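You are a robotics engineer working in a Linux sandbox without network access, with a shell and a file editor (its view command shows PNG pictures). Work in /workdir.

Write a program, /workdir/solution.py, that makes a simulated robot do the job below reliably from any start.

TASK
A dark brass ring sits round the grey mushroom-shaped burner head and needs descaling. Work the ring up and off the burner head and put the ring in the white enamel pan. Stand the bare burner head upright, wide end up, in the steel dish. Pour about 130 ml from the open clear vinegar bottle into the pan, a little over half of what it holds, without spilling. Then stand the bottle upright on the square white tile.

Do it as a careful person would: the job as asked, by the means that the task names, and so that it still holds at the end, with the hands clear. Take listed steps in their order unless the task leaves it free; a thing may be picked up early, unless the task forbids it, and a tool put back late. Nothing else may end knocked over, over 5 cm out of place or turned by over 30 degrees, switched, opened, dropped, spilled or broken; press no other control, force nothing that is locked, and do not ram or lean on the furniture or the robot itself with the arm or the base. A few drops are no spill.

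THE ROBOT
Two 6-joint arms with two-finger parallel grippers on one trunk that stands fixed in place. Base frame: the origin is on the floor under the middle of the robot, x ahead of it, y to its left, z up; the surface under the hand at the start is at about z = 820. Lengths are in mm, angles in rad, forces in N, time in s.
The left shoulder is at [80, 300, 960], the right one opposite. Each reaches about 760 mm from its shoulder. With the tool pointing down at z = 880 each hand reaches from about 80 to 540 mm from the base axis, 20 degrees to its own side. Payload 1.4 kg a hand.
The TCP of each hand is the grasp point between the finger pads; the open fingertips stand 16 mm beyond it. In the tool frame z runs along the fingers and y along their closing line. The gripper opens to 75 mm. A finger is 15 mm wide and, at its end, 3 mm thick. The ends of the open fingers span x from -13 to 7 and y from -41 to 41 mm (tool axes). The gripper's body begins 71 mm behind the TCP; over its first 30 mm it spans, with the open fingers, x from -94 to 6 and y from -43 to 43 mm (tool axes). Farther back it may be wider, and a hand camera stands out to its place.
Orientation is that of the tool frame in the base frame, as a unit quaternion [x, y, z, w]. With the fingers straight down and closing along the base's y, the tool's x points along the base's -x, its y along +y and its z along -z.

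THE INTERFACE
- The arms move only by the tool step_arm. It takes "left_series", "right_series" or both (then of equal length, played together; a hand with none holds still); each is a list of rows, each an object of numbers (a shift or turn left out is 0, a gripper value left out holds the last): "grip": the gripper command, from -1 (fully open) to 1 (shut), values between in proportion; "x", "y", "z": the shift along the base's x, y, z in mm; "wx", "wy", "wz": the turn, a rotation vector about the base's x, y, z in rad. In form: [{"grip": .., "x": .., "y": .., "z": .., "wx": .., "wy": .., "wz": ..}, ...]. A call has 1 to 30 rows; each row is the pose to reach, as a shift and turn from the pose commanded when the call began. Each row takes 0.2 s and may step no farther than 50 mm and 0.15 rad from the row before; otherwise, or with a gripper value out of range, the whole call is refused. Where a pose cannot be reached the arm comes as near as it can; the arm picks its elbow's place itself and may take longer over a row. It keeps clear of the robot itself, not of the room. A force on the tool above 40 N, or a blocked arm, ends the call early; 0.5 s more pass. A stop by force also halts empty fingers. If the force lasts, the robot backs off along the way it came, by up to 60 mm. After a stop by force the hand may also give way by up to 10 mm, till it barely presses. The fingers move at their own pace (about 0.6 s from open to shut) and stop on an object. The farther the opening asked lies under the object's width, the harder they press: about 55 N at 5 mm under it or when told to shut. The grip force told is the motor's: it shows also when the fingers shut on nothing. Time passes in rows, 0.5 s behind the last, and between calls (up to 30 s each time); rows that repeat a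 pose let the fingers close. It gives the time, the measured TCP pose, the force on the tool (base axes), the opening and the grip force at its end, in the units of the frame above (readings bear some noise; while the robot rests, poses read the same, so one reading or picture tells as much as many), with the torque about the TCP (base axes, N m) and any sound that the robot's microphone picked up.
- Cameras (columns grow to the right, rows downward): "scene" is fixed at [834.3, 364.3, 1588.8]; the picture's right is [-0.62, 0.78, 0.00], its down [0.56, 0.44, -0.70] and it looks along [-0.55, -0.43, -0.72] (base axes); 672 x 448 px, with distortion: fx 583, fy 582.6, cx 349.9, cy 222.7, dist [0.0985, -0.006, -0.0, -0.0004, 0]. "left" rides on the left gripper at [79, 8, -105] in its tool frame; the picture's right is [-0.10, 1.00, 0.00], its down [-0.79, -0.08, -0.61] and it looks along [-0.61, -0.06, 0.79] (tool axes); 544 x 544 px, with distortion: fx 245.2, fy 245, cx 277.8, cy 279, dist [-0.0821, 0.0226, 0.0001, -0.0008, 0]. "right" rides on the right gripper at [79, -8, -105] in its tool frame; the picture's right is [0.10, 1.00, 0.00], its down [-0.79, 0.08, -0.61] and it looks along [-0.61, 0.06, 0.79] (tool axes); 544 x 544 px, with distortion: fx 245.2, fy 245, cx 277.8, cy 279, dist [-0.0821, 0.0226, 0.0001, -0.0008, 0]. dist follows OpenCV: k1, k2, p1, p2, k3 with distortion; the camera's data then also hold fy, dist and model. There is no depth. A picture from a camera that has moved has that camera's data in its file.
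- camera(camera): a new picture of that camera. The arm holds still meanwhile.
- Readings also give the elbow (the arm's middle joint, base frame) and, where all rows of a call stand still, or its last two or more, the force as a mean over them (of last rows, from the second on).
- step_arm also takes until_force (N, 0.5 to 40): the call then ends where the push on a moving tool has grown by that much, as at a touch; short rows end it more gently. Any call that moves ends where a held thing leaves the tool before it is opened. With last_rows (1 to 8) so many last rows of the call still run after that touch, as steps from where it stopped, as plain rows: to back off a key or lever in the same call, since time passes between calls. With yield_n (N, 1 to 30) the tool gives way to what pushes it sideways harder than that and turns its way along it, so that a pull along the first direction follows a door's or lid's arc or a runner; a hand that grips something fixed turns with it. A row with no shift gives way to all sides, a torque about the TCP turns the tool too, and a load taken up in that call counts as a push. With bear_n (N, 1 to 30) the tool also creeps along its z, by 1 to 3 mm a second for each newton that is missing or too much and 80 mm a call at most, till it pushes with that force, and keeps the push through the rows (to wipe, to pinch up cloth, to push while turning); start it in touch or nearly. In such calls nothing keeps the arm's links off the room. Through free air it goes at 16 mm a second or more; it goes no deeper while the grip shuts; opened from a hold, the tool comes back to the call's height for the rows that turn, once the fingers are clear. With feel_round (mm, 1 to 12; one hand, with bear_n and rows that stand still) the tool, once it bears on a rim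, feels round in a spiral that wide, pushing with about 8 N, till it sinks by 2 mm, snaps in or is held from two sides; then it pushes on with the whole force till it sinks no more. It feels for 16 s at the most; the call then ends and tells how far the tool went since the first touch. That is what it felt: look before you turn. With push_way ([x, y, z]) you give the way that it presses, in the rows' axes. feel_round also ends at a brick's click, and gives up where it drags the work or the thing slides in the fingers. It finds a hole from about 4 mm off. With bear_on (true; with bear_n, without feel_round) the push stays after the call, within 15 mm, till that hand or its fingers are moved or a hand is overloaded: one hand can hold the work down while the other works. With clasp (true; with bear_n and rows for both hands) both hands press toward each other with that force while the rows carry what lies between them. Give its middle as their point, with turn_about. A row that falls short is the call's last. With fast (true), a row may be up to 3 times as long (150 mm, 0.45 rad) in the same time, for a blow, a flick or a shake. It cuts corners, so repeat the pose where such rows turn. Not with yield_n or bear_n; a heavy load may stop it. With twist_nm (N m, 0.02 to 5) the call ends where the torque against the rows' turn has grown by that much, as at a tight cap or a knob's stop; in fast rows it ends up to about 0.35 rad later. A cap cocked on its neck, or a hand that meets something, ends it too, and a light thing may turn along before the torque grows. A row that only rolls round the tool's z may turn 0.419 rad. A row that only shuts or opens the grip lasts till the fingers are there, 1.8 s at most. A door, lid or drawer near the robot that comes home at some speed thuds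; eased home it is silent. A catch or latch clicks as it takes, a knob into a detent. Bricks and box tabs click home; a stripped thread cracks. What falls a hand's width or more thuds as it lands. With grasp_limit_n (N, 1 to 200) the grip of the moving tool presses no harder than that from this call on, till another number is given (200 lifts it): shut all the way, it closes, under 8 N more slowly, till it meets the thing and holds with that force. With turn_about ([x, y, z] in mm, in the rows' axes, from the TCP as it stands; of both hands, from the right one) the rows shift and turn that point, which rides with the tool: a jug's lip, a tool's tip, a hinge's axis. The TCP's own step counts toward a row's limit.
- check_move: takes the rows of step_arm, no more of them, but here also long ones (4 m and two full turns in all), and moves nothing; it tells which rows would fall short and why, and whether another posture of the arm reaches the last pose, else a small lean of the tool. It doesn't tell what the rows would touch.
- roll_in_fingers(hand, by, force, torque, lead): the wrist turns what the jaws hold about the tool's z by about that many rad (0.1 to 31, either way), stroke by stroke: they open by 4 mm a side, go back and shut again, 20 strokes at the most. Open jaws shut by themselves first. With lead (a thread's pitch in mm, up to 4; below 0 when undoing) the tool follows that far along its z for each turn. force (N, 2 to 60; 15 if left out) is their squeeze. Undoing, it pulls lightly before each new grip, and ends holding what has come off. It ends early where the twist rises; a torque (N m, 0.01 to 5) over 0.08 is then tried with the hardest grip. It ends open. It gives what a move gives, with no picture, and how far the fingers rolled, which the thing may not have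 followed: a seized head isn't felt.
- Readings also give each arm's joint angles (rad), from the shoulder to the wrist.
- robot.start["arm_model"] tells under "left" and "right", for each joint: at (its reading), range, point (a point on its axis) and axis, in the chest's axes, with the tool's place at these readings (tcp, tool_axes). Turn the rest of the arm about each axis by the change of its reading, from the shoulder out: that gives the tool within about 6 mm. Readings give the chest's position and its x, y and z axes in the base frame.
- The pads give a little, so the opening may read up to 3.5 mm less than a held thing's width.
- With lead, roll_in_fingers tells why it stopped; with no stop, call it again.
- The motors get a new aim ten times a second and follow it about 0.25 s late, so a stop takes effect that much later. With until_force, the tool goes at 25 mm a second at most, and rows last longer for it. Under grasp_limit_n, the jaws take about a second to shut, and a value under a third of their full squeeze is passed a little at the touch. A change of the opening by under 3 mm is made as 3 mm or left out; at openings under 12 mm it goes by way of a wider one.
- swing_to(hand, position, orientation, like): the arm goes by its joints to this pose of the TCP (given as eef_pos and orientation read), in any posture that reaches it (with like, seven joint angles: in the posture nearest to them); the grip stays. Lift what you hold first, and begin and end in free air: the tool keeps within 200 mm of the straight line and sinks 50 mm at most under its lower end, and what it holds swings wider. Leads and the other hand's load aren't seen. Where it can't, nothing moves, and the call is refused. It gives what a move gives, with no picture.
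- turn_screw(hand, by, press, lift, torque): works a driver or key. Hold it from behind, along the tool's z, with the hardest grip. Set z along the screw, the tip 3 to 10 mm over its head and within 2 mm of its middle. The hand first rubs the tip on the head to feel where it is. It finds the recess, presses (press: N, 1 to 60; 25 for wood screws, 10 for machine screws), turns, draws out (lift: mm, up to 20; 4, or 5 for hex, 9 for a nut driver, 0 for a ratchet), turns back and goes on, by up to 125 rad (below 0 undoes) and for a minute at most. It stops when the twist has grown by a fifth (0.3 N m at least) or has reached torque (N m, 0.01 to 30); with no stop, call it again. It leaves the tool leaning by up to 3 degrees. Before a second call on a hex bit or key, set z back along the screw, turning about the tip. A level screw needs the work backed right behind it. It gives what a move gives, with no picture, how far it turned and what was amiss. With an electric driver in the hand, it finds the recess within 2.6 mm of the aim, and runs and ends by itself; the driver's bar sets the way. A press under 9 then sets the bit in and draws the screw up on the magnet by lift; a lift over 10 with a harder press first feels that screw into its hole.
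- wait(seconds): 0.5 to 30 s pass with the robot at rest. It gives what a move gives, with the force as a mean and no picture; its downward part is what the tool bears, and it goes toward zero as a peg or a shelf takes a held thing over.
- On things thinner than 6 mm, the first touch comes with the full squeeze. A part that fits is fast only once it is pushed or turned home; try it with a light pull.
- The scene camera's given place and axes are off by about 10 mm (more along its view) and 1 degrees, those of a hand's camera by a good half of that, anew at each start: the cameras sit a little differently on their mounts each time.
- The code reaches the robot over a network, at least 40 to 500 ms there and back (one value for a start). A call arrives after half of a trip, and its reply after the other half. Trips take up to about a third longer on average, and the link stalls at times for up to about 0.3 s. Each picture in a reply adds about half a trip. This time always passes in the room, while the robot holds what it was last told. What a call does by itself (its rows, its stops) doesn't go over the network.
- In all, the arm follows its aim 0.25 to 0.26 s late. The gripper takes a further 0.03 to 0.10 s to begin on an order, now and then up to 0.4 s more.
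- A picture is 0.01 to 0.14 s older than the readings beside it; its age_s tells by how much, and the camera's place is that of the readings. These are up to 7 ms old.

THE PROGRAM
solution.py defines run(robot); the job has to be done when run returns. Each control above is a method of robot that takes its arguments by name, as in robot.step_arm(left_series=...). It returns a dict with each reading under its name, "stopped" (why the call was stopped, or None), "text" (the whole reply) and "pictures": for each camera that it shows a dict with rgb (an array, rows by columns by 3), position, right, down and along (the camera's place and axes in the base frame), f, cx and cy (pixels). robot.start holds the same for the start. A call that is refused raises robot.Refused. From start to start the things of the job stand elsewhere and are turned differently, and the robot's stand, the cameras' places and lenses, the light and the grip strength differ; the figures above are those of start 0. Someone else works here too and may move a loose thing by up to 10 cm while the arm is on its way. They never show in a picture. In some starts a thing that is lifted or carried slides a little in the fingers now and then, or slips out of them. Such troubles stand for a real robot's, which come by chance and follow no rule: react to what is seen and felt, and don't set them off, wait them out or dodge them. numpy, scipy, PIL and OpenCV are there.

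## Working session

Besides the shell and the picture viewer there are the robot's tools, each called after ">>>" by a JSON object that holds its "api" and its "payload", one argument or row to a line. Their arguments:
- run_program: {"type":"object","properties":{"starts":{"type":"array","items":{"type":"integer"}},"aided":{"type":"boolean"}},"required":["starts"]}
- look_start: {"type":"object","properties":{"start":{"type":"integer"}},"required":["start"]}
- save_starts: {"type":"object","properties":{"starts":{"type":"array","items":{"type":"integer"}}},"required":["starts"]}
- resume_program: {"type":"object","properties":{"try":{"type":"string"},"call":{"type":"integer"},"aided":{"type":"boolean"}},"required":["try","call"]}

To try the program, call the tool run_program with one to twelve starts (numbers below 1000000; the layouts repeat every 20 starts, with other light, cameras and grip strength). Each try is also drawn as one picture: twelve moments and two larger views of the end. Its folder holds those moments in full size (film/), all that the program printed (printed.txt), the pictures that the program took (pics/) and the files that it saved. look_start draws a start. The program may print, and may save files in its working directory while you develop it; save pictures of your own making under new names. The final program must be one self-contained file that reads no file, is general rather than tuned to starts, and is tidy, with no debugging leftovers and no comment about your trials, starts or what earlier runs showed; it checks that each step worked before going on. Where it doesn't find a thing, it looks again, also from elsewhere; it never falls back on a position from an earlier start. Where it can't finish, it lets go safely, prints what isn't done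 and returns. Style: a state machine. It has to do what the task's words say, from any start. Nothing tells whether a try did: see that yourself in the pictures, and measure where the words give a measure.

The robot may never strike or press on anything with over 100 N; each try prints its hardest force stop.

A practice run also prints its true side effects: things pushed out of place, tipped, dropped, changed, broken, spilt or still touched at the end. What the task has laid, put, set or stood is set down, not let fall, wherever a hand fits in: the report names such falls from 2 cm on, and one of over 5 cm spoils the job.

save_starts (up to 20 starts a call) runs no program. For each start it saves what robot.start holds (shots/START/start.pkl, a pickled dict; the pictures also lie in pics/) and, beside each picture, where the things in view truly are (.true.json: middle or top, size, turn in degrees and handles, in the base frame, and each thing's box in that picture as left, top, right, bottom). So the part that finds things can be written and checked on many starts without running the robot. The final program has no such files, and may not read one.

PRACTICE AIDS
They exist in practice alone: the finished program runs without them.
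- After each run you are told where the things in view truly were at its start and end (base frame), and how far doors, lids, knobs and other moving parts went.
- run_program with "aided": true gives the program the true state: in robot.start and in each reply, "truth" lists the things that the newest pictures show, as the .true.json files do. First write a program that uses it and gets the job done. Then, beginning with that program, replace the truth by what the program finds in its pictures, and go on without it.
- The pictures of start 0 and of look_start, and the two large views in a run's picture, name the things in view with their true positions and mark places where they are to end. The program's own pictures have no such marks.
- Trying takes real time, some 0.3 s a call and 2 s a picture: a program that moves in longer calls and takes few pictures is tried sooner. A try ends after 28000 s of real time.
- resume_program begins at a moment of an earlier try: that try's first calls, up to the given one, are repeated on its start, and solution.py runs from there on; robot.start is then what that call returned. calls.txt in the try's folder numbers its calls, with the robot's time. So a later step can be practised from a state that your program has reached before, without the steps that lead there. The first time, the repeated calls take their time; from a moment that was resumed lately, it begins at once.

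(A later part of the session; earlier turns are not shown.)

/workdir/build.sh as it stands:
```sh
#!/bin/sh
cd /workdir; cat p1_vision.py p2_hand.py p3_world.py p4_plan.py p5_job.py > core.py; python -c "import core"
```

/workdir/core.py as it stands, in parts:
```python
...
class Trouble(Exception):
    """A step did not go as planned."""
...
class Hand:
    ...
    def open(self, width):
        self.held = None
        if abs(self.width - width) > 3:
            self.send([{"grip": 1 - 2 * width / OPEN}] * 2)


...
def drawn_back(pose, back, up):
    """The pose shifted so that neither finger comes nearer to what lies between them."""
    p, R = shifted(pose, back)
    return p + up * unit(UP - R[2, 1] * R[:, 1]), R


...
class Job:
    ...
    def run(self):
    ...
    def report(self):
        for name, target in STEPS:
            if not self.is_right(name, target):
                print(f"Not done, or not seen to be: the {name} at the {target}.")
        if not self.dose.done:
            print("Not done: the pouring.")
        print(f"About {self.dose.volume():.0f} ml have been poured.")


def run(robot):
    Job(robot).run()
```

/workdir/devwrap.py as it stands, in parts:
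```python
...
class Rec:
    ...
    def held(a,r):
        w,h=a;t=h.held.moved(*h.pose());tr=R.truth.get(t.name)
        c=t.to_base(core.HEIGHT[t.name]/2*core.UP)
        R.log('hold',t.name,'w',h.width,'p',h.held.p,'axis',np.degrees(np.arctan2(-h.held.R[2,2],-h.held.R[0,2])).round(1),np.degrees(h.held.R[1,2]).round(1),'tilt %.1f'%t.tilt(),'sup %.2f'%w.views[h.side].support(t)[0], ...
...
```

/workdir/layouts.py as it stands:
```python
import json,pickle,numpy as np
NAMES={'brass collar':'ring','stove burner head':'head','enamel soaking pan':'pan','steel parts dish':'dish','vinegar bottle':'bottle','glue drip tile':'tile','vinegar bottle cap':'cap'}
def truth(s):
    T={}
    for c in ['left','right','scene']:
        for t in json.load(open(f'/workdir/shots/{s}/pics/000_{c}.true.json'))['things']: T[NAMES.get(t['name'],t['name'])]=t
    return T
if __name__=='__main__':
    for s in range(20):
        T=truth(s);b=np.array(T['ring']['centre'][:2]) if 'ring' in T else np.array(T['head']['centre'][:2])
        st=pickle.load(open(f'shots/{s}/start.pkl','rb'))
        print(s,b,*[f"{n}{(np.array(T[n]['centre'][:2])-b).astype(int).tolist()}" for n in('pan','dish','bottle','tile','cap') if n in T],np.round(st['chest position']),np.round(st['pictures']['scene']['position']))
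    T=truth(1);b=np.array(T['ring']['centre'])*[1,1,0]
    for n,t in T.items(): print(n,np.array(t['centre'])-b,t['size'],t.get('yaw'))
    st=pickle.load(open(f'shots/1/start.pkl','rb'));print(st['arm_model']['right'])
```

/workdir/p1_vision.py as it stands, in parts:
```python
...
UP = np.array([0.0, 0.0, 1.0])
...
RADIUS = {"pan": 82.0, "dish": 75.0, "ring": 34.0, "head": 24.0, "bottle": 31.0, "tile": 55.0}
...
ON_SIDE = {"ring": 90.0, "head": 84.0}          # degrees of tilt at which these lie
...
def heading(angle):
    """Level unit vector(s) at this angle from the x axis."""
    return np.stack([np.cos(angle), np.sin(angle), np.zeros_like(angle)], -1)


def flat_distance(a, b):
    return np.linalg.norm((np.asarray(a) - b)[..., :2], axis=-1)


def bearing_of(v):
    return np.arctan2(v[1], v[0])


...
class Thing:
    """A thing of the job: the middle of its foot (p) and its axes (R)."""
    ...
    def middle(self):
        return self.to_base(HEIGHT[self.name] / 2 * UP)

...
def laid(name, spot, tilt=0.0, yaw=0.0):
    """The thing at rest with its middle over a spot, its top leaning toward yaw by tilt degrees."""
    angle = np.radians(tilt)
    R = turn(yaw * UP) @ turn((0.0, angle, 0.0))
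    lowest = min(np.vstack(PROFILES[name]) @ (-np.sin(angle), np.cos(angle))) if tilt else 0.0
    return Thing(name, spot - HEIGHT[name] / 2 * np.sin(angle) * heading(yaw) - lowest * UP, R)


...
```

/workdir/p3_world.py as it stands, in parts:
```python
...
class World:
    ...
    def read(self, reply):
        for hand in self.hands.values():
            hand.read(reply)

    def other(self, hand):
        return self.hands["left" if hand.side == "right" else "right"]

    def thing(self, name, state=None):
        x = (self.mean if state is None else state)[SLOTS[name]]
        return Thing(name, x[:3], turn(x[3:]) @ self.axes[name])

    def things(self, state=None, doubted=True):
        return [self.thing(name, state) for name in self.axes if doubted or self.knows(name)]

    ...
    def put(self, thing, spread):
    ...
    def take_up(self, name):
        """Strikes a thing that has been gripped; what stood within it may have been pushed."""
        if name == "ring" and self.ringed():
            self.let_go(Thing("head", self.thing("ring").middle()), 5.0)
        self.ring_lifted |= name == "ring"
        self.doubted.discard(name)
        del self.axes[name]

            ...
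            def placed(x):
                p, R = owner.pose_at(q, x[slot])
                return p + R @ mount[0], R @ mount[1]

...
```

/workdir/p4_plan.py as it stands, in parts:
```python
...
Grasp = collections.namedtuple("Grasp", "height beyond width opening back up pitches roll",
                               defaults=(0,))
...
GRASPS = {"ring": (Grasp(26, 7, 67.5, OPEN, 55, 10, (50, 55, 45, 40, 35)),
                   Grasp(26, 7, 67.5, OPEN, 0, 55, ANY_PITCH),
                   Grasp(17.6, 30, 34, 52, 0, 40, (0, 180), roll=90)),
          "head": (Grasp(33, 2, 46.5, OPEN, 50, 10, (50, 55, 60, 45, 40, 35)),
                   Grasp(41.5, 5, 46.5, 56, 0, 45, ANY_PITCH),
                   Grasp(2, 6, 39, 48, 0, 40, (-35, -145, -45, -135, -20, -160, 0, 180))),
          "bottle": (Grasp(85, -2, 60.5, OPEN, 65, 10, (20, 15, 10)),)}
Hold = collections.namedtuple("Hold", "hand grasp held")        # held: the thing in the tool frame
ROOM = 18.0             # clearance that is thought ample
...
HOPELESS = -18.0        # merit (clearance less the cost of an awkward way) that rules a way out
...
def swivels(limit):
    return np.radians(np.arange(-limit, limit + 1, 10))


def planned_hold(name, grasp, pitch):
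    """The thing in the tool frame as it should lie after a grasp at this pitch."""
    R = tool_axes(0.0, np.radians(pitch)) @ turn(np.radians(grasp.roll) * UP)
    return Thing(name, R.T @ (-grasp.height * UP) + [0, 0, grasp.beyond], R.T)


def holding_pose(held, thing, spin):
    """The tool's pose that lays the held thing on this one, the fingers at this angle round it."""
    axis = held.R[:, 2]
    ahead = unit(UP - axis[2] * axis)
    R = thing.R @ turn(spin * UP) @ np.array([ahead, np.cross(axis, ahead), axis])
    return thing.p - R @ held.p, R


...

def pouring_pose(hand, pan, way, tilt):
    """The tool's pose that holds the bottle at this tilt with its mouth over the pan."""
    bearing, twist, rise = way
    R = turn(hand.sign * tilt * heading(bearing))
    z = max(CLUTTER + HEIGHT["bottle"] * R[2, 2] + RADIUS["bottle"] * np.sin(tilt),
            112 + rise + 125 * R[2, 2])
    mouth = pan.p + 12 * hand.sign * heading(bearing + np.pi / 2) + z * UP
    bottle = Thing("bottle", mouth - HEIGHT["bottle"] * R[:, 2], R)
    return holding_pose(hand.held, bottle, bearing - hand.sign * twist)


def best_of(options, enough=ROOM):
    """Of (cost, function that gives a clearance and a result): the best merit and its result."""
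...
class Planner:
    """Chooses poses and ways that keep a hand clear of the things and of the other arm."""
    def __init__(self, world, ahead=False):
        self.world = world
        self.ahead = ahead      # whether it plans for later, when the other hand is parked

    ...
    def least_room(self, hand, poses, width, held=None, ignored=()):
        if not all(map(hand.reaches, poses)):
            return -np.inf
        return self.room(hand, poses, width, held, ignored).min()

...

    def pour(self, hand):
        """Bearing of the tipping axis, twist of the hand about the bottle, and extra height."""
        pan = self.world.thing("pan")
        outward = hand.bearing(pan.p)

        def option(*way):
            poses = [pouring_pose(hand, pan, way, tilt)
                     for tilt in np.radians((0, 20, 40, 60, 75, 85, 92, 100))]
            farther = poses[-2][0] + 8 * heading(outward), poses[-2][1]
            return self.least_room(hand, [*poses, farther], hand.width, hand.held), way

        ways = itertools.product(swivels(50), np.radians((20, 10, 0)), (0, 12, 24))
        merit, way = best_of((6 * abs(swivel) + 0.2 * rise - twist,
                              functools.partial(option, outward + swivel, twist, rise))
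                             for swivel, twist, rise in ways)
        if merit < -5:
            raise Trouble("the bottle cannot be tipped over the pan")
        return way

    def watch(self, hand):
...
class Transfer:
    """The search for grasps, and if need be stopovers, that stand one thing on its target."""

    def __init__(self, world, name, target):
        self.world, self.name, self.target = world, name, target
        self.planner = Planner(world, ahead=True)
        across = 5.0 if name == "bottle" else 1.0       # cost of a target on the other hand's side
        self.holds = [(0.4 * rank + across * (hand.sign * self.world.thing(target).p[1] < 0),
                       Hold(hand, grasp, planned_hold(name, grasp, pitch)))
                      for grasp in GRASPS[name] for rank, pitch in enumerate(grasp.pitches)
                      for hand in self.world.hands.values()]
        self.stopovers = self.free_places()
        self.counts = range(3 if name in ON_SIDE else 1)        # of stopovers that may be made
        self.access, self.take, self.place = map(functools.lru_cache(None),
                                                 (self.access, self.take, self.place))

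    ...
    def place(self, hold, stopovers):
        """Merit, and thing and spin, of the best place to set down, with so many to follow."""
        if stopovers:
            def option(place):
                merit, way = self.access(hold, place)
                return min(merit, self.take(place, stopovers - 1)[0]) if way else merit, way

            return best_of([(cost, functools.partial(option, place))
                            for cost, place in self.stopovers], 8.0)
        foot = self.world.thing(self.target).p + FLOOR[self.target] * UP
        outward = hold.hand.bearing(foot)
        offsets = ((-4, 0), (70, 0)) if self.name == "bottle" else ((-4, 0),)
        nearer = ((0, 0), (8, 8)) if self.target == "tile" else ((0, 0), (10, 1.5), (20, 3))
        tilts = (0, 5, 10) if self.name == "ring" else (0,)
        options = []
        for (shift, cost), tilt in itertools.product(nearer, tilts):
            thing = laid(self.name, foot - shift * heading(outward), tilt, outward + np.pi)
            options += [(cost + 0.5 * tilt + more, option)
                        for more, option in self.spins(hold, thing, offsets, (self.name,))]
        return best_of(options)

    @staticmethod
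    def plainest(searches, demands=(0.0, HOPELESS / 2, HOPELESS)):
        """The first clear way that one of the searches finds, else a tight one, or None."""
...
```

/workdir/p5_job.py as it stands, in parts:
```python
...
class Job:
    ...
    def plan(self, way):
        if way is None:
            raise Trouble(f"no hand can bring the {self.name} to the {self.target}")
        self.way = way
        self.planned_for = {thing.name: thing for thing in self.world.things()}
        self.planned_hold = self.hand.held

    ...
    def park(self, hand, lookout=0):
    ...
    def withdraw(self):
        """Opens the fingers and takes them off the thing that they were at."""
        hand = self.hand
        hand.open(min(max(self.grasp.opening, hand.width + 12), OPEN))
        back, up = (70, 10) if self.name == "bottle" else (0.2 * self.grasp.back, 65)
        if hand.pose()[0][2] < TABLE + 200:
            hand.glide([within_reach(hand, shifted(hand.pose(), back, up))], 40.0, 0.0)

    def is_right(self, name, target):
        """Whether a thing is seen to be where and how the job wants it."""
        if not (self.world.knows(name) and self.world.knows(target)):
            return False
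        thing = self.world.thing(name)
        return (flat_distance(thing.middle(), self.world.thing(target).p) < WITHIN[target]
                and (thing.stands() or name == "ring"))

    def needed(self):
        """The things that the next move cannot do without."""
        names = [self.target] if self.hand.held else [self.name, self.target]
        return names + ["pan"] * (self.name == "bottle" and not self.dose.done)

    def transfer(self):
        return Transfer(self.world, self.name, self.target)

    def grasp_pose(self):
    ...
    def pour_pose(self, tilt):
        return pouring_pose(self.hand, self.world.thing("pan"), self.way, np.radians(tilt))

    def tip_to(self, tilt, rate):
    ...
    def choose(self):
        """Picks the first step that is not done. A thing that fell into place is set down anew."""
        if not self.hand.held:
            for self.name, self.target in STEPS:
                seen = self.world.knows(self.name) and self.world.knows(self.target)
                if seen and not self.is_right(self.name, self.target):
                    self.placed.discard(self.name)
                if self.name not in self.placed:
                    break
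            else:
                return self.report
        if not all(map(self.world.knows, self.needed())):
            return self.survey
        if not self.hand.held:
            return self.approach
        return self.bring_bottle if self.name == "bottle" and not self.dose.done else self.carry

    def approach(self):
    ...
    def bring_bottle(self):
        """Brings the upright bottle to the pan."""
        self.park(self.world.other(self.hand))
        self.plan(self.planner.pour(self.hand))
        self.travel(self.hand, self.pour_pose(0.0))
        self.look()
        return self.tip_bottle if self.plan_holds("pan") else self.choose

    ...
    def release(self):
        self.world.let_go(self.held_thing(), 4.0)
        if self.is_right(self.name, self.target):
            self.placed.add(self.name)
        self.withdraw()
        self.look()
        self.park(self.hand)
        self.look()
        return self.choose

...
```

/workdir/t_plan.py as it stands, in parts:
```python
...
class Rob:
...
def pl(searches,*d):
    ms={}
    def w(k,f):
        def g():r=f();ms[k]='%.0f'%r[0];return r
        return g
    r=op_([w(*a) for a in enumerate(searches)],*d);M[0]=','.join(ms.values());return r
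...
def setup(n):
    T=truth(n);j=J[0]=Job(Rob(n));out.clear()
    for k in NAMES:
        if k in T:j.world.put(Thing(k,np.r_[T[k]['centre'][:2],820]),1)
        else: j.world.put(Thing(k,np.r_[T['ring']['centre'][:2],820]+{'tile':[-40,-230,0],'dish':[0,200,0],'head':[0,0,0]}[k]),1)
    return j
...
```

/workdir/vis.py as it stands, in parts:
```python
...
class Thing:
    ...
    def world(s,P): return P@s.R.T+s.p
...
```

View /workdir/runs/021_start98117/film.png

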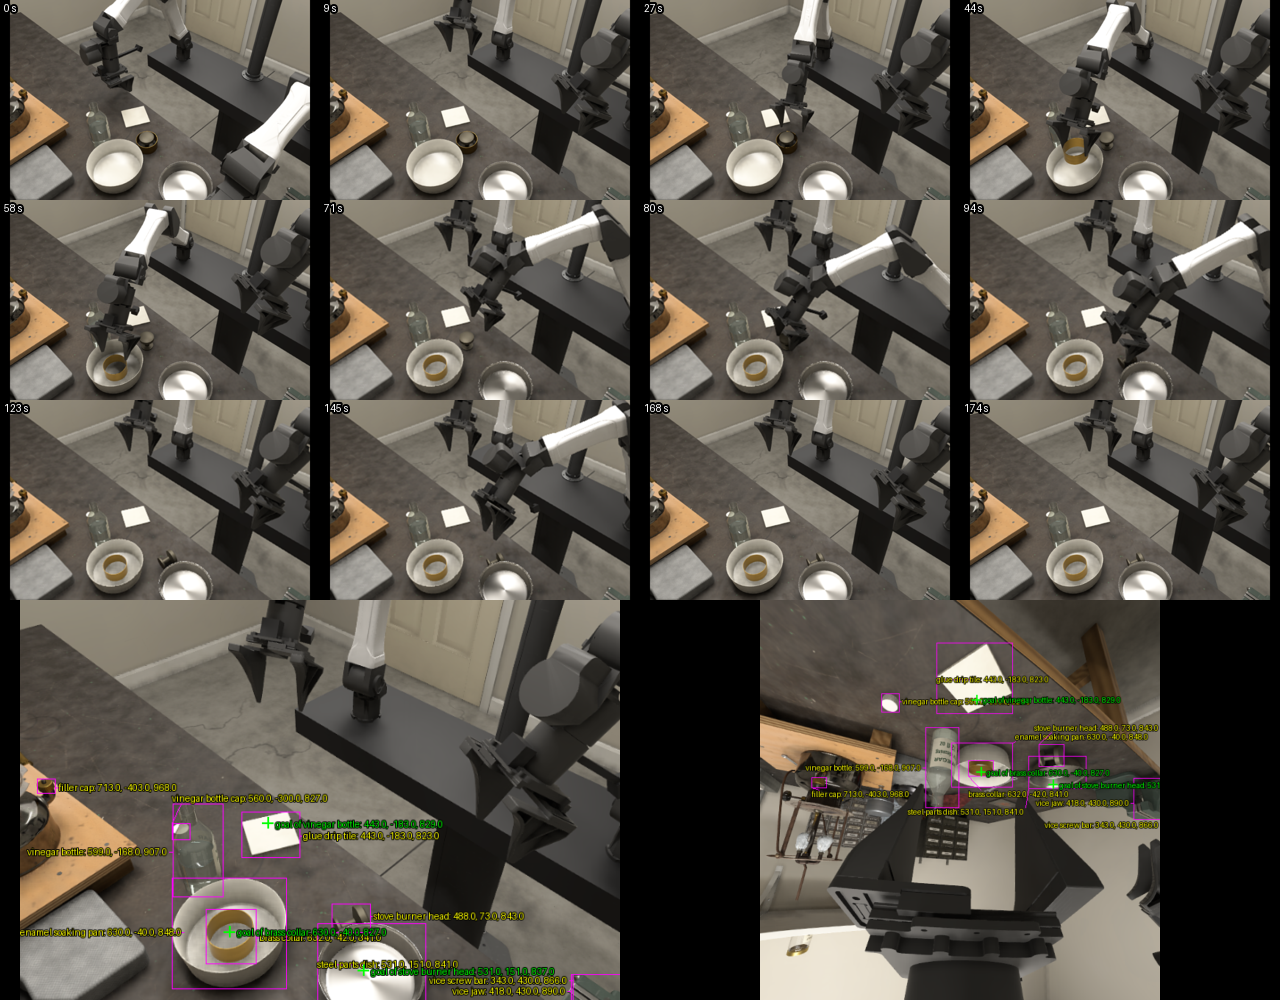

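View /workdir/runs/021_start20403/film.png

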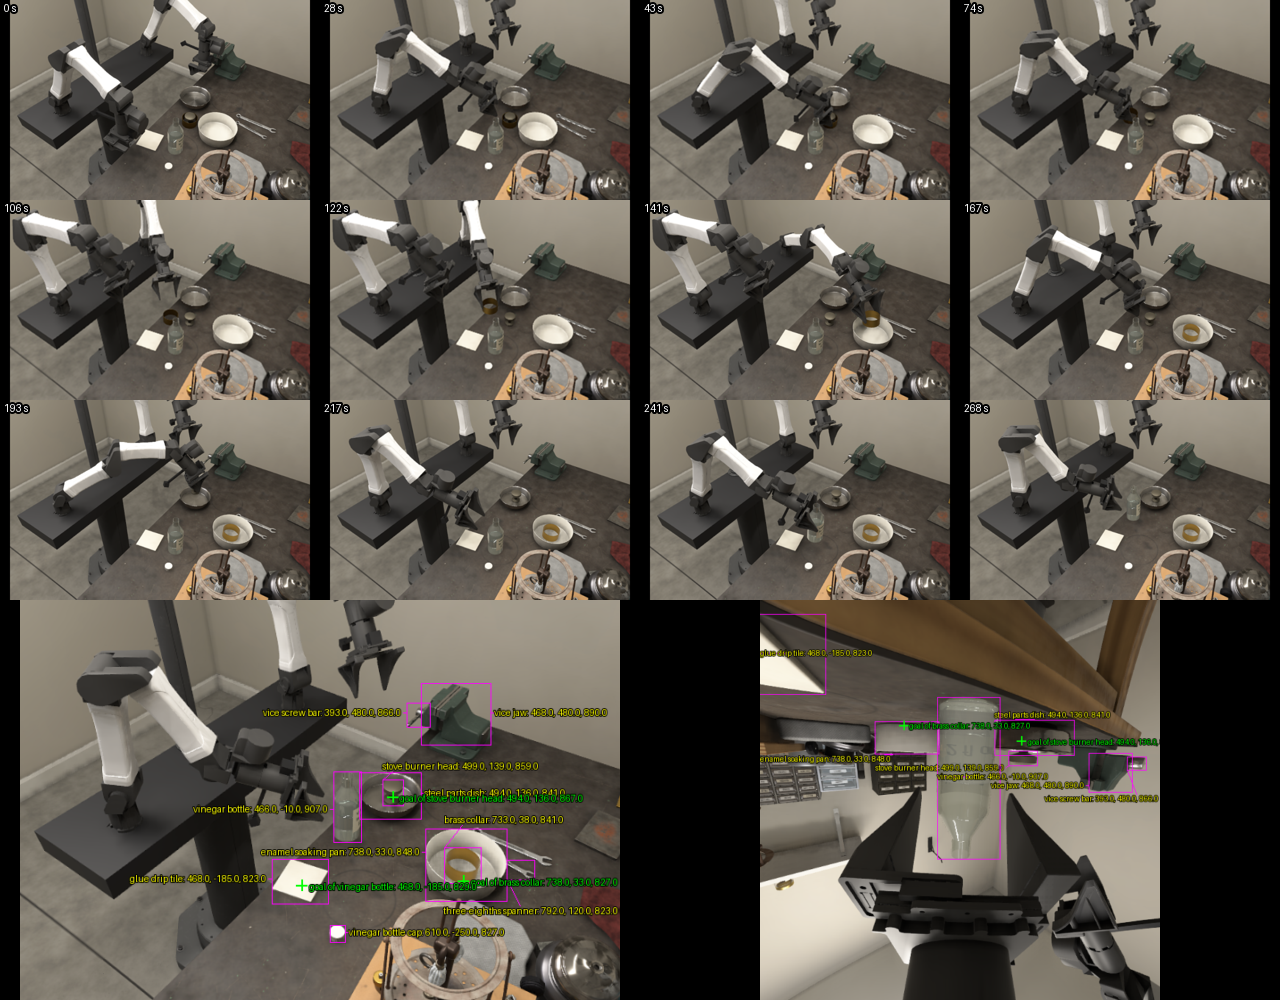

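```bash
cd /workdir; cat jumps.py | head -30; cat t_fall.py; cat t_plan.py | head -50
```

```text
import pickle,sys,numpy as np
from devwrap import TN
for run in sys.argv[1:]:
    try:st,calls,ex=pickle.load(open(f'{run}/rec.pkl','rb'))
    except Exception:continue
    last={}
    for i,(n,k,r) in enumerate([(0,0,st)]+calls):
        if 'left_grip_width' in r:w=min(r['left_grip_width'],r['right_grip_width'])
        for t in r.get('truth') or []:
            if t['name'] in TN:
                c=np.array(t['centre'])
                if t['name'] in last and np.linalg.norm(c-last[t['name']][0])>6 and w>73 and last[t['name']][1]>73:print(run,i,TN[t['name']],last[t['name']][0],c,t['tilt'])
                last[t['name']]=(c,w)
from t_plan import *
core.STEPS=STEPS[:2]
seed=int(sys.argv[1]);name=sys.argv[2];rng=np.random.default_rng(seed)
for k in range(int(sys.argv[3])):
    n=rng.integers(20);j=setup(n);w=j.world;w.ring_lifted=True;j.dose.done=True
    b=w.thing('head').p;tg=w.thing({'head':'dish','ring':'pan'}[name])
    if name=='head':w.put(Thing('ring',w.thing('pan').p+4*UP),1);j.placed.add('ring')
    else:core.STEPS=STEPS[:1]
    while 1:
        inside=rng.random()<.5
        spot=tg.p+heading(rng.uniform(0,7))*rng.uniform(10,50) if inside else b+(tg.p-b)*rng.uniform(-.2,.7)+np.r_[rng.normal(size=2)*55,0]
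        tilt=rng.choice([84,84,84,84,180,0,36] if name=='head' else [90,90,90,0,30])
        t=laid(name,floor_under(name,spot,w.things()),tilt,rng.uniform(0,7))
        P=t.to_base(np.vstack([r*heading(np.arange(24)*np.pi/12)+z*UP for r,z in np.vstack(PROFILES[name])]))
        d=min(o.distance(P).min() for o in w.things() if o.name!=name)
        if d>-.5 and spot[0]>b[0]-120:break
    if len(sys.argv)>4:
        while 1:
            t=laid(name,b*[1,1,0]+[rng.uniform(20,52),rng.normal()*10,TABLE],rng.uniform(0,40),rng.normal()*1.+np.pi*rng.integers(2));t=t.shifted(dropped(t,np.zeros((1,3)),w.things())[0]);tilt=t.tilt()
            if t.middle()[2]>880:break
    w.put(t,1);j.begin=j.choose;t0=time.time();j.run()
    print(n,'in' if inside else 'out',t.middle()[:2].round(),'t%d y%.0f'%(tilt,np.degrees(bearing_of(t.R[:,2]))),*out,'%.0fs'%(time.time()-t0),flush=True)
"""offline planner test with true positions"""
import pickle,time,sys,core
from core import *
from layouts import truth
class Rob:
    class Refused(Exception):pass
    def __init__(s,n): s.start=pickle.load(open(f'shots/{n}/start.pkl','rb'))
    def wait(s,seconds):return None
def fm(s,v):s.hands[v.camera].mount=s.given_mount[v.camera]
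World.find_mount=fm
def follow(s,poses,weight=None,trimmed=False):
    for p in poses:
        q=s.joints(p)
        if q is None: raise Trouble('reach')
        s.q=q
Hand.follow=follow
Hand.shut=lambda s:setattr(s,'width',J[0].grasp.width)
def op(s,w): s.held=None;s.width=w
Hand.open=op
World.look=World.check_hold=World.read=lambda *a:None
Job.pool_level=lambda s:None
def wrap(cls,n,f):
    o=getattr(cls,n)
    def g(*a,**k):
        r=o(*a,**k);f(a,r);return r
    setattr(cls,n,g)
out=[];J=[None];M=[0]
op_=Transfer.plainest
def pl(searches,*d):
    ms={}
    def w(k,f):
        def g():r=f();ms[k]='%.0f'%r[0];return r
        return g
    r=op_([w(*a) for a in enumerate(searches)],*d);M[0]=','.join(ms.values());return r
Transfer.plainest=staticmethod(pl)
def fg(a,r):
    if r is None:out.append('NOGRASP '+M[0]);return
    h,g,held=r[0];R=holding_pose(held,a[0].world.thing(a[0].name),r[1])[1]
    out.append('| %s %s g%d p%.0f (sw%.0f) m%s'%(a[0].name[0],h.side[0],GRASPS[a[0].name].index(g),np.degrees(np.arctan2(-held.R[2,2],-held.R[0,2])),np.degrees(bearing_of(R[:,2])-h.bearing(a[0].world.thing(a[0].name).p)),M[0]))
wrap(Transfer,'first_grasp',fg)
wrap(Transfer,'next_place',lambda a,r:out.append('-> %s m%s'%('NONE' if r is None else 'goal' if flat_distance(r[0].p,a[0].world.thing(a[0].target).p)<30 else '%.0f,%.0f t%.0f'%(*r[0].p[:2],r[0].tilt()),M[0])))
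wrap(Planner,'watch',lambda a,r:out.append('W%s'%(r and len(r))))
core.print=lambda s:out.append('<%s>'%s) if 'poured' not in s else None
def setup(n):
    T=truth(n);j=J[0]=Job(Rob(n));out.clear()
    for k in NAMES:
        if k in T:j.world.put(Thing(k,np.r_[T[k]['centre'][:2],820]),1)
        else: j.world.put(Thing(k,np.r_[T['ring']['centre'][:2],820]+{'tile':[-40,-230,0],'dish':[0,200,0],'head':[0,0,0]}[k]),1)
    return j
if __name__=='__main__':
```

```bash
cd /workdir; python jumps.py runs/0{08,09,10,11,12,13,14,15,16,17}* 2>&1 | awk '{print}' | cut -c1-120 | head -40; ls runs/*/rec.pkl | wc -l; ls runs | sed 's/.*start//' | sort -n | uniq | tr '\n' ' '; tail -8 t_plan.py
```

```text
runs/009_start21 46 head [500.   0. 845.] [499.  93. 845.] 0
runs/013_start31 66 head [471.  72. 845.] [375.  60. 845.] 0
runs/014_start0 47 ring [550.   0. 892.] [542. 103. 853.] 90
runs/014_start0 190 head [446.  60. 845.] [428.   9. 845.] 0
runs/014_start0 191 head [428.   9. 845.] [423.  -6. 845.] 0
runs/014_start0 192 head [423.  -6. 845.] [418. -20. 845.] 0
runs/014_start4 108 dish [616. 201. 841.] [628. 206. 841.] 0
runs/015_start17 67 ring [453.  30. 855.] [454.  36. 853.] 90
runs/016_start15 43 ring [ 616. -115.  841.] [ 652. -114.  841.] 0
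runs/016_start15 43 pan [629. -90. 848.] [658. -85. 848.] 0
70
0 1 2 3 4 5 6 7 8 9 10 11 12 13 15 16 17 19 20 21 22 23 24 25 26 27 28 29 30 31 32 33 34 35 36 37 38 39 40 41 43 44 45 46 47 48 49 50 51 52 53 54 55 56 57 58 59 60 61 62 63 64 65 66 67 68 69 170 271 372 473 1000 20403 31504 42607 53709 64814 75915 87016 98117 109218 220319 331408     for k in NAMES:
        if k in T:j.world.put(Thing(k,np.r_[T[k]['centre'][:2],820]),1)
        else: j.world.put(Thing(k,np.r_[T['ring']['centre'][:2],820]+{'tile':[-40,-230,0],'dish':[0,200,0],'head':[0,0,0]}[k]),1)
    return j
if __name__=='__main__':
  for n in range(20):
    j=setup(n);t0=time.time();j.run()
    print(n,*out,'%.1fs'%(time.time()-t0))
```

```bash
cd /workdir; cat > t_move.py <<'EOF'
"""offline: one thing moved by 5-10 cm; t_move.py seed name n [v]"""
from t_plan import *
seed=int(sys.argv[1]);name=sys.argv[2];rng=np.random.default_rng(seed);bad=0
for k in range(int(sys.argv[3])):
    n=rng.integers(20);j=setup(n);w=j.world;b=w.thing('head').p
    group=('ring','head') if name=='ring' else (name,)
    while 1:
        d=heading(rng.uniform(0,2*np.pi))*rng.uniform(50,100);p=w.thing(name).p+d
        if p[0]>b[0]-110 and all(flat_distance(p,o.p)>RADIUS[name]+RADIUS[o.name]+6 for o in w.things() if o.name not in group):break
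    for g in group:w.put(Thing(g,p),1)
    t0=time.time();j.run();fail=any('Not done' in o for o in out);bad+=fail
    if fail or len(sys.argv)>4:print(n,p[:2].round(),'R%.0f L%.0f'%tuple(flat_distance(p,w.hands[s].base) for s in('right','left')),*([o for o in out if '<' in o][:1] if len(sys.argv)<5 else out),'%.0fs'%(time.time()-t0),flush=True)
print(name,'failed',bad)
EOF
(timeout 560 python t_move.py 1 pan 70 > /tmp/m1.txt 2>&1 &  timeout 560 sh -c 'for n in dish tile bottle ring; do python t_move.py 2 $n 22; done' > /tmp/m2.txt 2>&1; wait); cat /tmp/m1.txt /tmp/m2.txt | cut -c1-150
```

```text
8 [764. -61.] R743 L791 <approach: no hand can bring the ring to the pan> 56s
5 [754.  29.] R768 L745 <approach: no hand can bring the ring to the pan> 80s
13 [761.   5.] R764 L760 <approach: no hand can bring the ring to the pan> 78s
16 [713.  23.] R728 L709 <bring_bottle: the bottle cannot be tipped over the pan> 45s
18 [744. -40.] R732 L764 <bring_bottle: the bottle cannot be tipped over the pan> 39s
6 [676.  98.] R734 L648 <bring_bottle: the bottle cannot be tipped over the pan> 2s
10 [688.  89.] R739 L663 <bring_bottle: the bottle cannot be tipped over the pan> 2s
8 [741.  21.] R753 L736 <approach: no hand can bring the ring to the pan> 63s
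dish failed 0
tile failed 0
bottle failed 0
ring failed 0
```

```bash
cd /workdir; grep -n "pouring_pose\|planner.pour\|Transfer(" *.py | grep -v "^core\|^solution\|^old_core"; cat > /tmp/ed.py <<'EOF'
import sys;sys.path.insert(0,'/tmp')
def sub(f,*pairs):
    s=open(f).read()
    for a,b in pairs:
        assert s.count(a)==1,(f,a,s.count(a))
        s=s.replace(a,b)
    open(f,'w').write(s)
EOF
cat > /tmp/e1.py <<'EOF'
from ed import sub
sub('p4_plan.py',
("""                   Grasp(2, 6, 39, 48, 0, 40, (-35, -145, -45, -135, -20, -160, 0, 180))),
""","""                   Grasp(2, 6, 39, 48, 0, 40, (-35, -145, -45, -135, -20, -160, 0, 180)),
                   Grasp(25, 10, 48.5, 63, 0, 40, (0, 180), roll=90)),
"""),
('''def pouring_pose(hand, pan, way, tilt):
    """The tool's pose that holds the bottle at this tilt with its mouth over the pan."""
    bearing, twist, rise = way
''','''def pouring_pose(hand, held, pan, way, tilt):
    """The tool's pose that holds the bottle at this tilt with its mouth over the pan."""
    bearing, twist, rise, nearer = way
    nearer *= np.interp(np.degrees(tilt), (0, 65), (2.5, 1.0))
'''),
("""    mouth = pan.p + 12 * hand.sign * heading(bearing + np.pi / 2) + z * UP
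""","""    mouth = (pan.p + 12 * hand.sign * heading(bearing + np.pi / 2)
             - nearer * heading(hand.bearing(pan.p)) + z * UP)
"""),
("""    return holding_pose(hand.held, bottle, bearing - hand.sign * twist)
""","""    return holding_pose(held, bottle, bearing - hand.sign * twist)
"""),
('''    def pour(self, hand):
        """Bearing of the tipping axis, twist of the hand about the bottle, and extra height."""
''','''    def pour(self, hand, held):
        """Merit and way of the best pour, the way None if there is none.

        A way is the bearing of the tipping axis, the twist of the hand about the bottle, and how
        much higher and nearer to the arm than usual the mouth is held.
        """
'''),
("""            poses = [pouring_pose(hand, pan, way, tilt)
""","""            poses = [pouring_pose(hand, held, pan, way, tilt)
"""),
("""            return self.least_room(hand, [*poses, farther], hand.width, hand.held), way

        ways = itertools.product(swivels(50), np.radians((20, 10, 0)), (0, 12, 24))
        merit, way = best_of((6 * abs(swivel) + 0.2 * rise - twist,
                              functools.partial(option, outward + swivel, twist, rise))
                             for swivel, twist, rise in ways)
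        if merit < -5:
            raise Trouble("the bottle cannot be tipped over the pan")
        return way
""","""            width = 2 * RADIUS["bottle"]
            return self.least_room(hand, [farther, *poses], width, held, ("bottle",)), way

        ways = itertools.product(swivels(50), np.radians((20, 10, 0)), (0, 12, 24), (0, 15, 30))
        merit, way = best_of((6 * abs(swivel) - twist + 0.2 * (rise + nearer),
                              functools.partial(option, outward + swivel, twist, rise, nearer))
                             for swivel, twist, rise, nearer in ways)
        return (merit, way) if merit > -5 else (HOPELESS, None)
"""),
("""    def __init__(self, world, name, target):
        self.world, self.name, self.target = world, name, target
""","""    def __init__(self, world, name, target, pouring):
        self.world, self.name, self.target = world, name, target
        self.pouring = pouring          # whether the last grasp has to serve for pouring too
"""),
("""        self.counts = range(3 if name in ON_SIDE else 1)        # of stopovers that may be made
""","""        self.counts = range(3 if name in ON_SIDE else 2)        # of stopovers that may be made
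"""),
("""        return best_of(options)

    @staticmethod
""","""        merit, way = best_of(options)
        if way and self.pouring:
            merit = min(merit, self.planner.pour(hold.hand, hold.held)[0])
        return merit, way

    @staticmethod
"""))
sub('p5_job.py',
("""    def needed(self):
""","""    def pouring(self):
        return self.name == "bottle" and not self.dose.done

    def needed(self):
"""),
("""        return names + ["pan"] * (self.name == "bottle" and not self.dose.done)
""","""        return names + ["pan"] * self.pouring()
"""),
("""        return Transfer(self.world, self.name, self.target)
""","""        return Transfer(self.world, self.name, self.target, self.pouring())
"""),
("""        return pouring_pose(self.hand, self.world.thing("pan"), self.way, np.radians(tilt))
""","""        pan = self.world.thing("pan")
        return pouring_pose(self.hand, self.hand.held, pan, self.way, np.radians(tilt))
"""),
("""        return self.bring_bottle if self.name == "bottle" and not self.dose.done else self.carry
""","""        return self.bring_bottle if self.pouring() else self.carry
"""),
('''        """Brings the upright bottle to the pan."""
        self.park(self.world.other(self.hand))
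        self.plan(self.planner.pour(self.hand))
''','''        """Brings the upright bottle to the pan, or leaves it to the other hand."""
        self.park(self.world.other(self.hand))
        way = self.planner.pour(self.hand, self.hand.held)[1]
        if way is None:
            return self.carry
        self.plan(way)
'''))
EOF
cd /workdir; PYTHONPATH=/tmp python /tmp/e1.py && ./build.sh && cat > t_pour.py <<'EOF'
"""offline: pour reach by pan position"""
from t_plan import *
j=setup(3);w=j.world;w.take_up('bottle');w.put(Thing('head',w.thing('dish').p+14*UP),1);pl=Planner(w,ahead=True)
for x,y in((680,10),(700,20),(720,25),(738,33),(750,40),(760,50),(770,60),(780,70)):
    w.put(Thing('pan',(x,y,820)),1);w.put(Thing('ring',(x,y,824)),1);h=w.hands['right'];o=[]
    for pitch in(20,10):
        t0=time.time();m,way=pl.pour(h,planned_hold('bottle',GRASPS['bottle'][0],pitch))
        o.append('p%d m%.0f '%(pitch,m)+('sw%.0f tw%.0f r%d n%d'%(np.degrees(way[0]-h.bearing(w.thing('pan').p)),np.degrees(way[1]),*way[2:]) if way else '')+' %.1fs'%(time.time()-t0))
    print(x,y,'R%.0f'%flat_distance((x,y,0),h.base),o)
EOF
python t_pour.py
```

```text
dev_pour.py:18:        way=s.planner.pour(h);s.R.log('way',np.degrees(way[0]-h.bearing(w.thing('pan').p)),np.degrees(way[1]),way[2])
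dev_pour.py:19:        at=lambda d:pouring_pose(h,w.thing('pan'),way,np.radians(d))
dev_weigh.py:21:        way=s.planner.pour(h)
dev_weigh.py:22:        at=lambda d:pouring_pose(h,w.thing('pan'),way,np.radians(d))
p4_plan.py:70:def pouring_pose(hand, pan, way, tilt):
p4_plan.py:136:            poses = [pouring_pose(hand, pan, way, tilt)
p5_job.py:185:        return Transfer(self.world, self.name, self.target)
p5_job.py:203:        return pouring_pose(self.hand, self.world.thing("pan"), self.way, np.radians(tilt))
p5_job.py:311:        self.plan(self.planner.pour(self.hand))
t_plan2.py:5:        way=s.planner.pour(h);at=lambda d:pouring_pose(h,w.thing('pan'),way,np.radians(d))
t_why.py:4:    t=laid('head',floor_under('head',np.array([x,y,0.]),w.things()),tilt,np.radians(yaw));w.put(t,1);T=Transfer(w,'head','dish');print('##',n,x,y,tilt,yaw,'dish',w.thing('dish').p[:2],'stops',sorted({tuple(p.middle()[:2].round().tolist()) for _,p in T.stopovers}))
680 10 R693 ['p20 m16 sw0 tw20 r12 n0 0.1s', 'p10 m16 sw0 tw20 r12 n0 0.1s']
700 20 R716 ['p20 m13 sw0 tw0 r24 n0 0.3s', 'p10 m16 sw0 tw20 r12 n0 0.1s']
720 25 R736 ['p20 m10 sw0 tw10 r24 n15 0.3s', 'p10 m15 sw-10 tw20 r12 n0 0.1s']
738 33 R755 ['p20 m4 sw0 tw0 r24 n30 0.4s', 'p10 m10 sw0 tw0 r24 n15 0.3s']
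750 40 R769 ['p20 m-18  0.2s', 'p10 m9 sw-10 tw0 r24 n15 0.2s']
760 50 R783 ['p20 m-18  0.2s', 'p10 m-18  0.2s']
770 60 R796 ['p20 m-18  0.2s', 'p10 m-18  0.2s']
780 70 R810 ['p20 m-18  0.2s', 'p10 m-18  0.2s']
```

```bash
cd /workdir; cat > /tmp/e2.py <<'EOF'
from ed import sub
sub('p4_plan.py',
("""        tilts = (0, 5, 10) if self.name == "ring" else (0,)
        options = []
        for (shift, cost), tilt in itertools.product(nearer, tilts):
            thing = laid(self.name, foot - shift * heading(outward), tilt, outward + np.pi)
            options += [(cost + 0.5 * tilt + more, option)
""","""        options = []
        for (shift, cost), (tilt, rise) in itertools.product(nearer, LEANS.get(self.name, [(0, 0)])):
            spot = foot - shift * heading(outward) + rise * UP
            thing = laid(self.name, spot, tilt, outward + np.pi)
            options += [(cost + 0.5 * (tilt + rise) + more, option)
"""),
("""Hold = collections""","""# A pan that is far off is reached with the ring leaning (degrees) and just short of its floor (mm).
LEANS = {"ring": ((0, 0), (5, 0), (10, 0), (10, 12), (15, 12))}
Hold = collections"""))
sub('p5_job.py',
("""        if self.is_right(self.name, self.target):
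            self.placed.add(self.name)
        self.withdraw()
""","""        if self.is_right(self.name, self.target) and not self.pouring():
            self.placed.add(self.name)
        self.withdraw()
"""))
EOF
PYTHONPATH=/tmp python /tmp/e2.py && ./build.sh && cat > t_far.py <<'EOF'
"""offline: ring placing reach by pan position"""
from t_plan import *
j=setup(4);w=j.world;w.take_up('ring')
for x in(680,700,720,740,750,760,770,780,790):
    y=-20;w.put(Thing('pan',(x,y,820)),1);h=w.hands['right'];o=[];T=Transfer(w,'ring','pan',False)
    for gi,pitch in((0,35),(0,40),(1,20),(1,160)):
        g=GRASPS['ring'][gi];hold=Hold(h,g,planned_hold('ring',g,pitch));t0=time.time();m,way=T.place(hold,0)
        o.append('p%d m%.0f '%(pitch,m)+('t%.0f near%.0f z%.0f room%.0f'%(way[0].tilt(),flat_distance(way[0].middle(),(x,y,0)),way[0].middle()[2]-841.5,T.planner.least_room(h,[holding_pose(hold.held,*way)],75,ignored=('ring',))) if way else ''))
    print(x,y,'R%.0f'%flat_distance((x,y,0),h.base),o)
EOF
python t_far.py
```

```text
680 -20 R680 ['p35 m4 t0 near0 z0 room3', 'p40 m8 t0 near0 z0 room7', 'p20 m-18 ', 'p160 m-18 ']
700 -20 R699 ['p35 m4 t0 near0 z0 room3', 'p40 m3 t5 near0 z3 room4', 'p20 m-18 ', 'p160 m-18 ']
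720 -20 R717 ['p35 m-2 t5 near0 z3 room1', 'p40 m-5 t5 near20 z3 room1', 'p20 m-18 ', 'p160 m-18 ']
740 -20 R736 ['p35 m-6 t5 near20 z3 room-1', 'p40 m-18 ', 'p20 m-18 ', 'p160 m-18 ']
750 -20 R745 ['p35 m-18 ', 'p40 m-18 ', 'p20 m-18 ', 'p160 m-18 ']
760 -20 R754 ['p35 m-18 ', 'p40 m-18 ', 'p20 m-18 ', 'p160 m-18 ']
770 -20 R763 ['p35 m-18 ', 'p40 m-18 ', 'p20 m-18 ', 'p160 m-18 ']
780 -20 R773 ['p35 m-18 ', 'p40 m-18 ', 'p20 m-18 ', 'p160 m-18 ']
790 -20 R782 ['p35 m-18 ', 'p40 m-18 ', 'p20 m-18 ', 'p160 m-18 ']
```

```bash
cd /workdir; cat > /tmp/t.py <<'EOF'
from t_plan import *
j=setup(4);w=j.world;w.take_up('ring');h=w.hands['right']
g=GRASPS['ring'][0];held=planned_hold('ring',g,35)
for x in(740,750,760,770,780):
    y=-20;pan=np.array((x,y,820.));w.put(Thing('pan',pan),1);pl=Planner(w,True);out_=h.bearing(pan);print('R%.0f'%flat_distance(pan,h.base))
    for tilt,rise in((5,0),(10,0),(10,6),(10,12),(15,12),(15,18),(20,18),(20,25)):
        o=[]
        for near in(0,10,20,30):
            t=laid('ring',pan+(4+rise)*UP-near*heading(out_),tilt,out_+np.pi);p=holding_pose(held,t,bearing_of((0.1*heading(out_)-UP)@t.R))
            p2=holding_pose(held,t,bearing_of(heading(out_)@t.R))
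            o.append('%.0f/%.0f'%(pl.least_room(h,[drawn_back(p,-4,0)],75,ignored=('ring',)),pl.least_room(h,[drawn_back(p2,-4,0)],75,ignored=('ring',))))
        print('  t%d r%d'%(tilt,rise),*o)
EOF
PYTHONPATH=. python /tmp/t.py
```

```text
Traceback (most recent call last):
  File "/tmp/t.py", line 1, in <module>
    from t_plan import *
  File "/workdir/t_plan.py", line 2, in <module>
    import pickle,time,sys,core
  File "/workdir/core.py", line 13, in <module>
    import cv2
ModuleNotFoundError: No module named 'cv2'
```

```bash
cd /workdir; cp /tmp/t.py t_tmp.py; python t_tmp.py
```

```text
R736
  t5 r0 -inf/-inf -inf/-inf -1/-1 -0/-0
  t10 r0 -inf/-inf -inf/-9 -inf/-9 -inf/-9
  t10 r6 -inf/-inf -inf/-3 -inf/-3 -inf/-3
  t10 r12 -inf/-inf -inf/3 -inf/3 -inf/1
  t15 r12 -inf/-7 -inf/-7 -inf/-7 -inf/-7
  t15 r18 -inf/-1 -inf/-1 -inf/-1 -inf/-1
  t20 r18 -inf/-11 -inf/-11 -inf/-11 -inf/-11
  t20 r25 -inf/-4 -inf/-4 -inf/-4 -inf/-4
R745
  t5 r0 -inf/-inf -inf/-inf -inf/-inf -0/-0
  t10 r0 -inf/-inf -inf/-inf -inf/-9 -inf/-9
  t10 r6 -inf/-inf -inf/-inf -inf/-3 -inf/-3
  t10 r12 -inf/-inf -inf/-inf -inf/3 -inf/1
  t15 r12 -inf/-7 -inf/-7 -inf/-7 -inf/-7
  t15 r18 -inf/-1 -inf/-1 -inf/-1 -inf/-1
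  t20 r18 -inf/-11 -inf/-11 -inf/-11 -inf/-11
  t20 r25 -inf/-4 -inf/-4 -inf/-4 -inf/-4
R754
  t5 r0 -inf/-inf -inf/-inf -inf/-inf -inf/-inf
  t10 r0 -inf/-inf -inf/-inf -inf/-inf -inf/-9
  t10 r6 -inf/-inf -inf/-inf -inf/-inf -inf/-3
  t10 r12 -inf/-inf -inf/-inf -inf/-inf -inf/1
  t15 r12 -inf/-inf -inf/-7 -inf/-7 -inf/-7
  t15 r18 -inf/-inf -inf/-1 -inf/-1 -inf/-1
  t20 r18 -inf/-11 -inf/-11 -inf/-11 -inf/-11
  t20 r25 -inf/-4 -inf/-4 -inf/-4 -inf/-4
R763
  t5 r0 -inf/-inf -inf/-inf -inf/-inf -inf/-inf
  t10 r0 -inf/-inf -inf/-inf -inf/-inf -inf/-9
  t10 r6 -inf/-inf -inf/-inf -inf/-inf -inf/-inf
  t10 r12 -inf/-inf -inf/-inf -inf/-inf -inf/-inf
  t15 r12 -inf/-inf -inf/-inf -inf/-7 -inf/-7
  t15 r18 -inf/-inf -inf/-inf -inf/-1 -inf/-1
  t20 r18 -inf/-inf -inf/-11 -inf/-11 -inf/-11
  t20 r25 -inf/-inf -inf/-4 -inf/-4 -inf/-4
R773
  t5 r0 -inf/-inf -inf/-inf -inf/-inf -inf/-inf
  t10 r0 -inf/-inf -inf/-inf -inf/-inf -inf/-inf
  t10 r6 -inf/-inf -inf/-inf -inf/-inf -inf/-inf
  t10 r12 -inf/-inf -inf/-inf -inf/-inf -inf/-inf
  t15 r12 -inf/-inf -inf/-inf -inf/-inf -inf/-7
  t15 r18 -inf/-inf -inf/-inf -inf/-inf -inf/-1
  t20 r18 -inf/-inf -inf/-inf -inf/-11 -inf/-11
  t20 r25 -inf/-inf -inf/-inf -inf/-4 -inf/-4
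```

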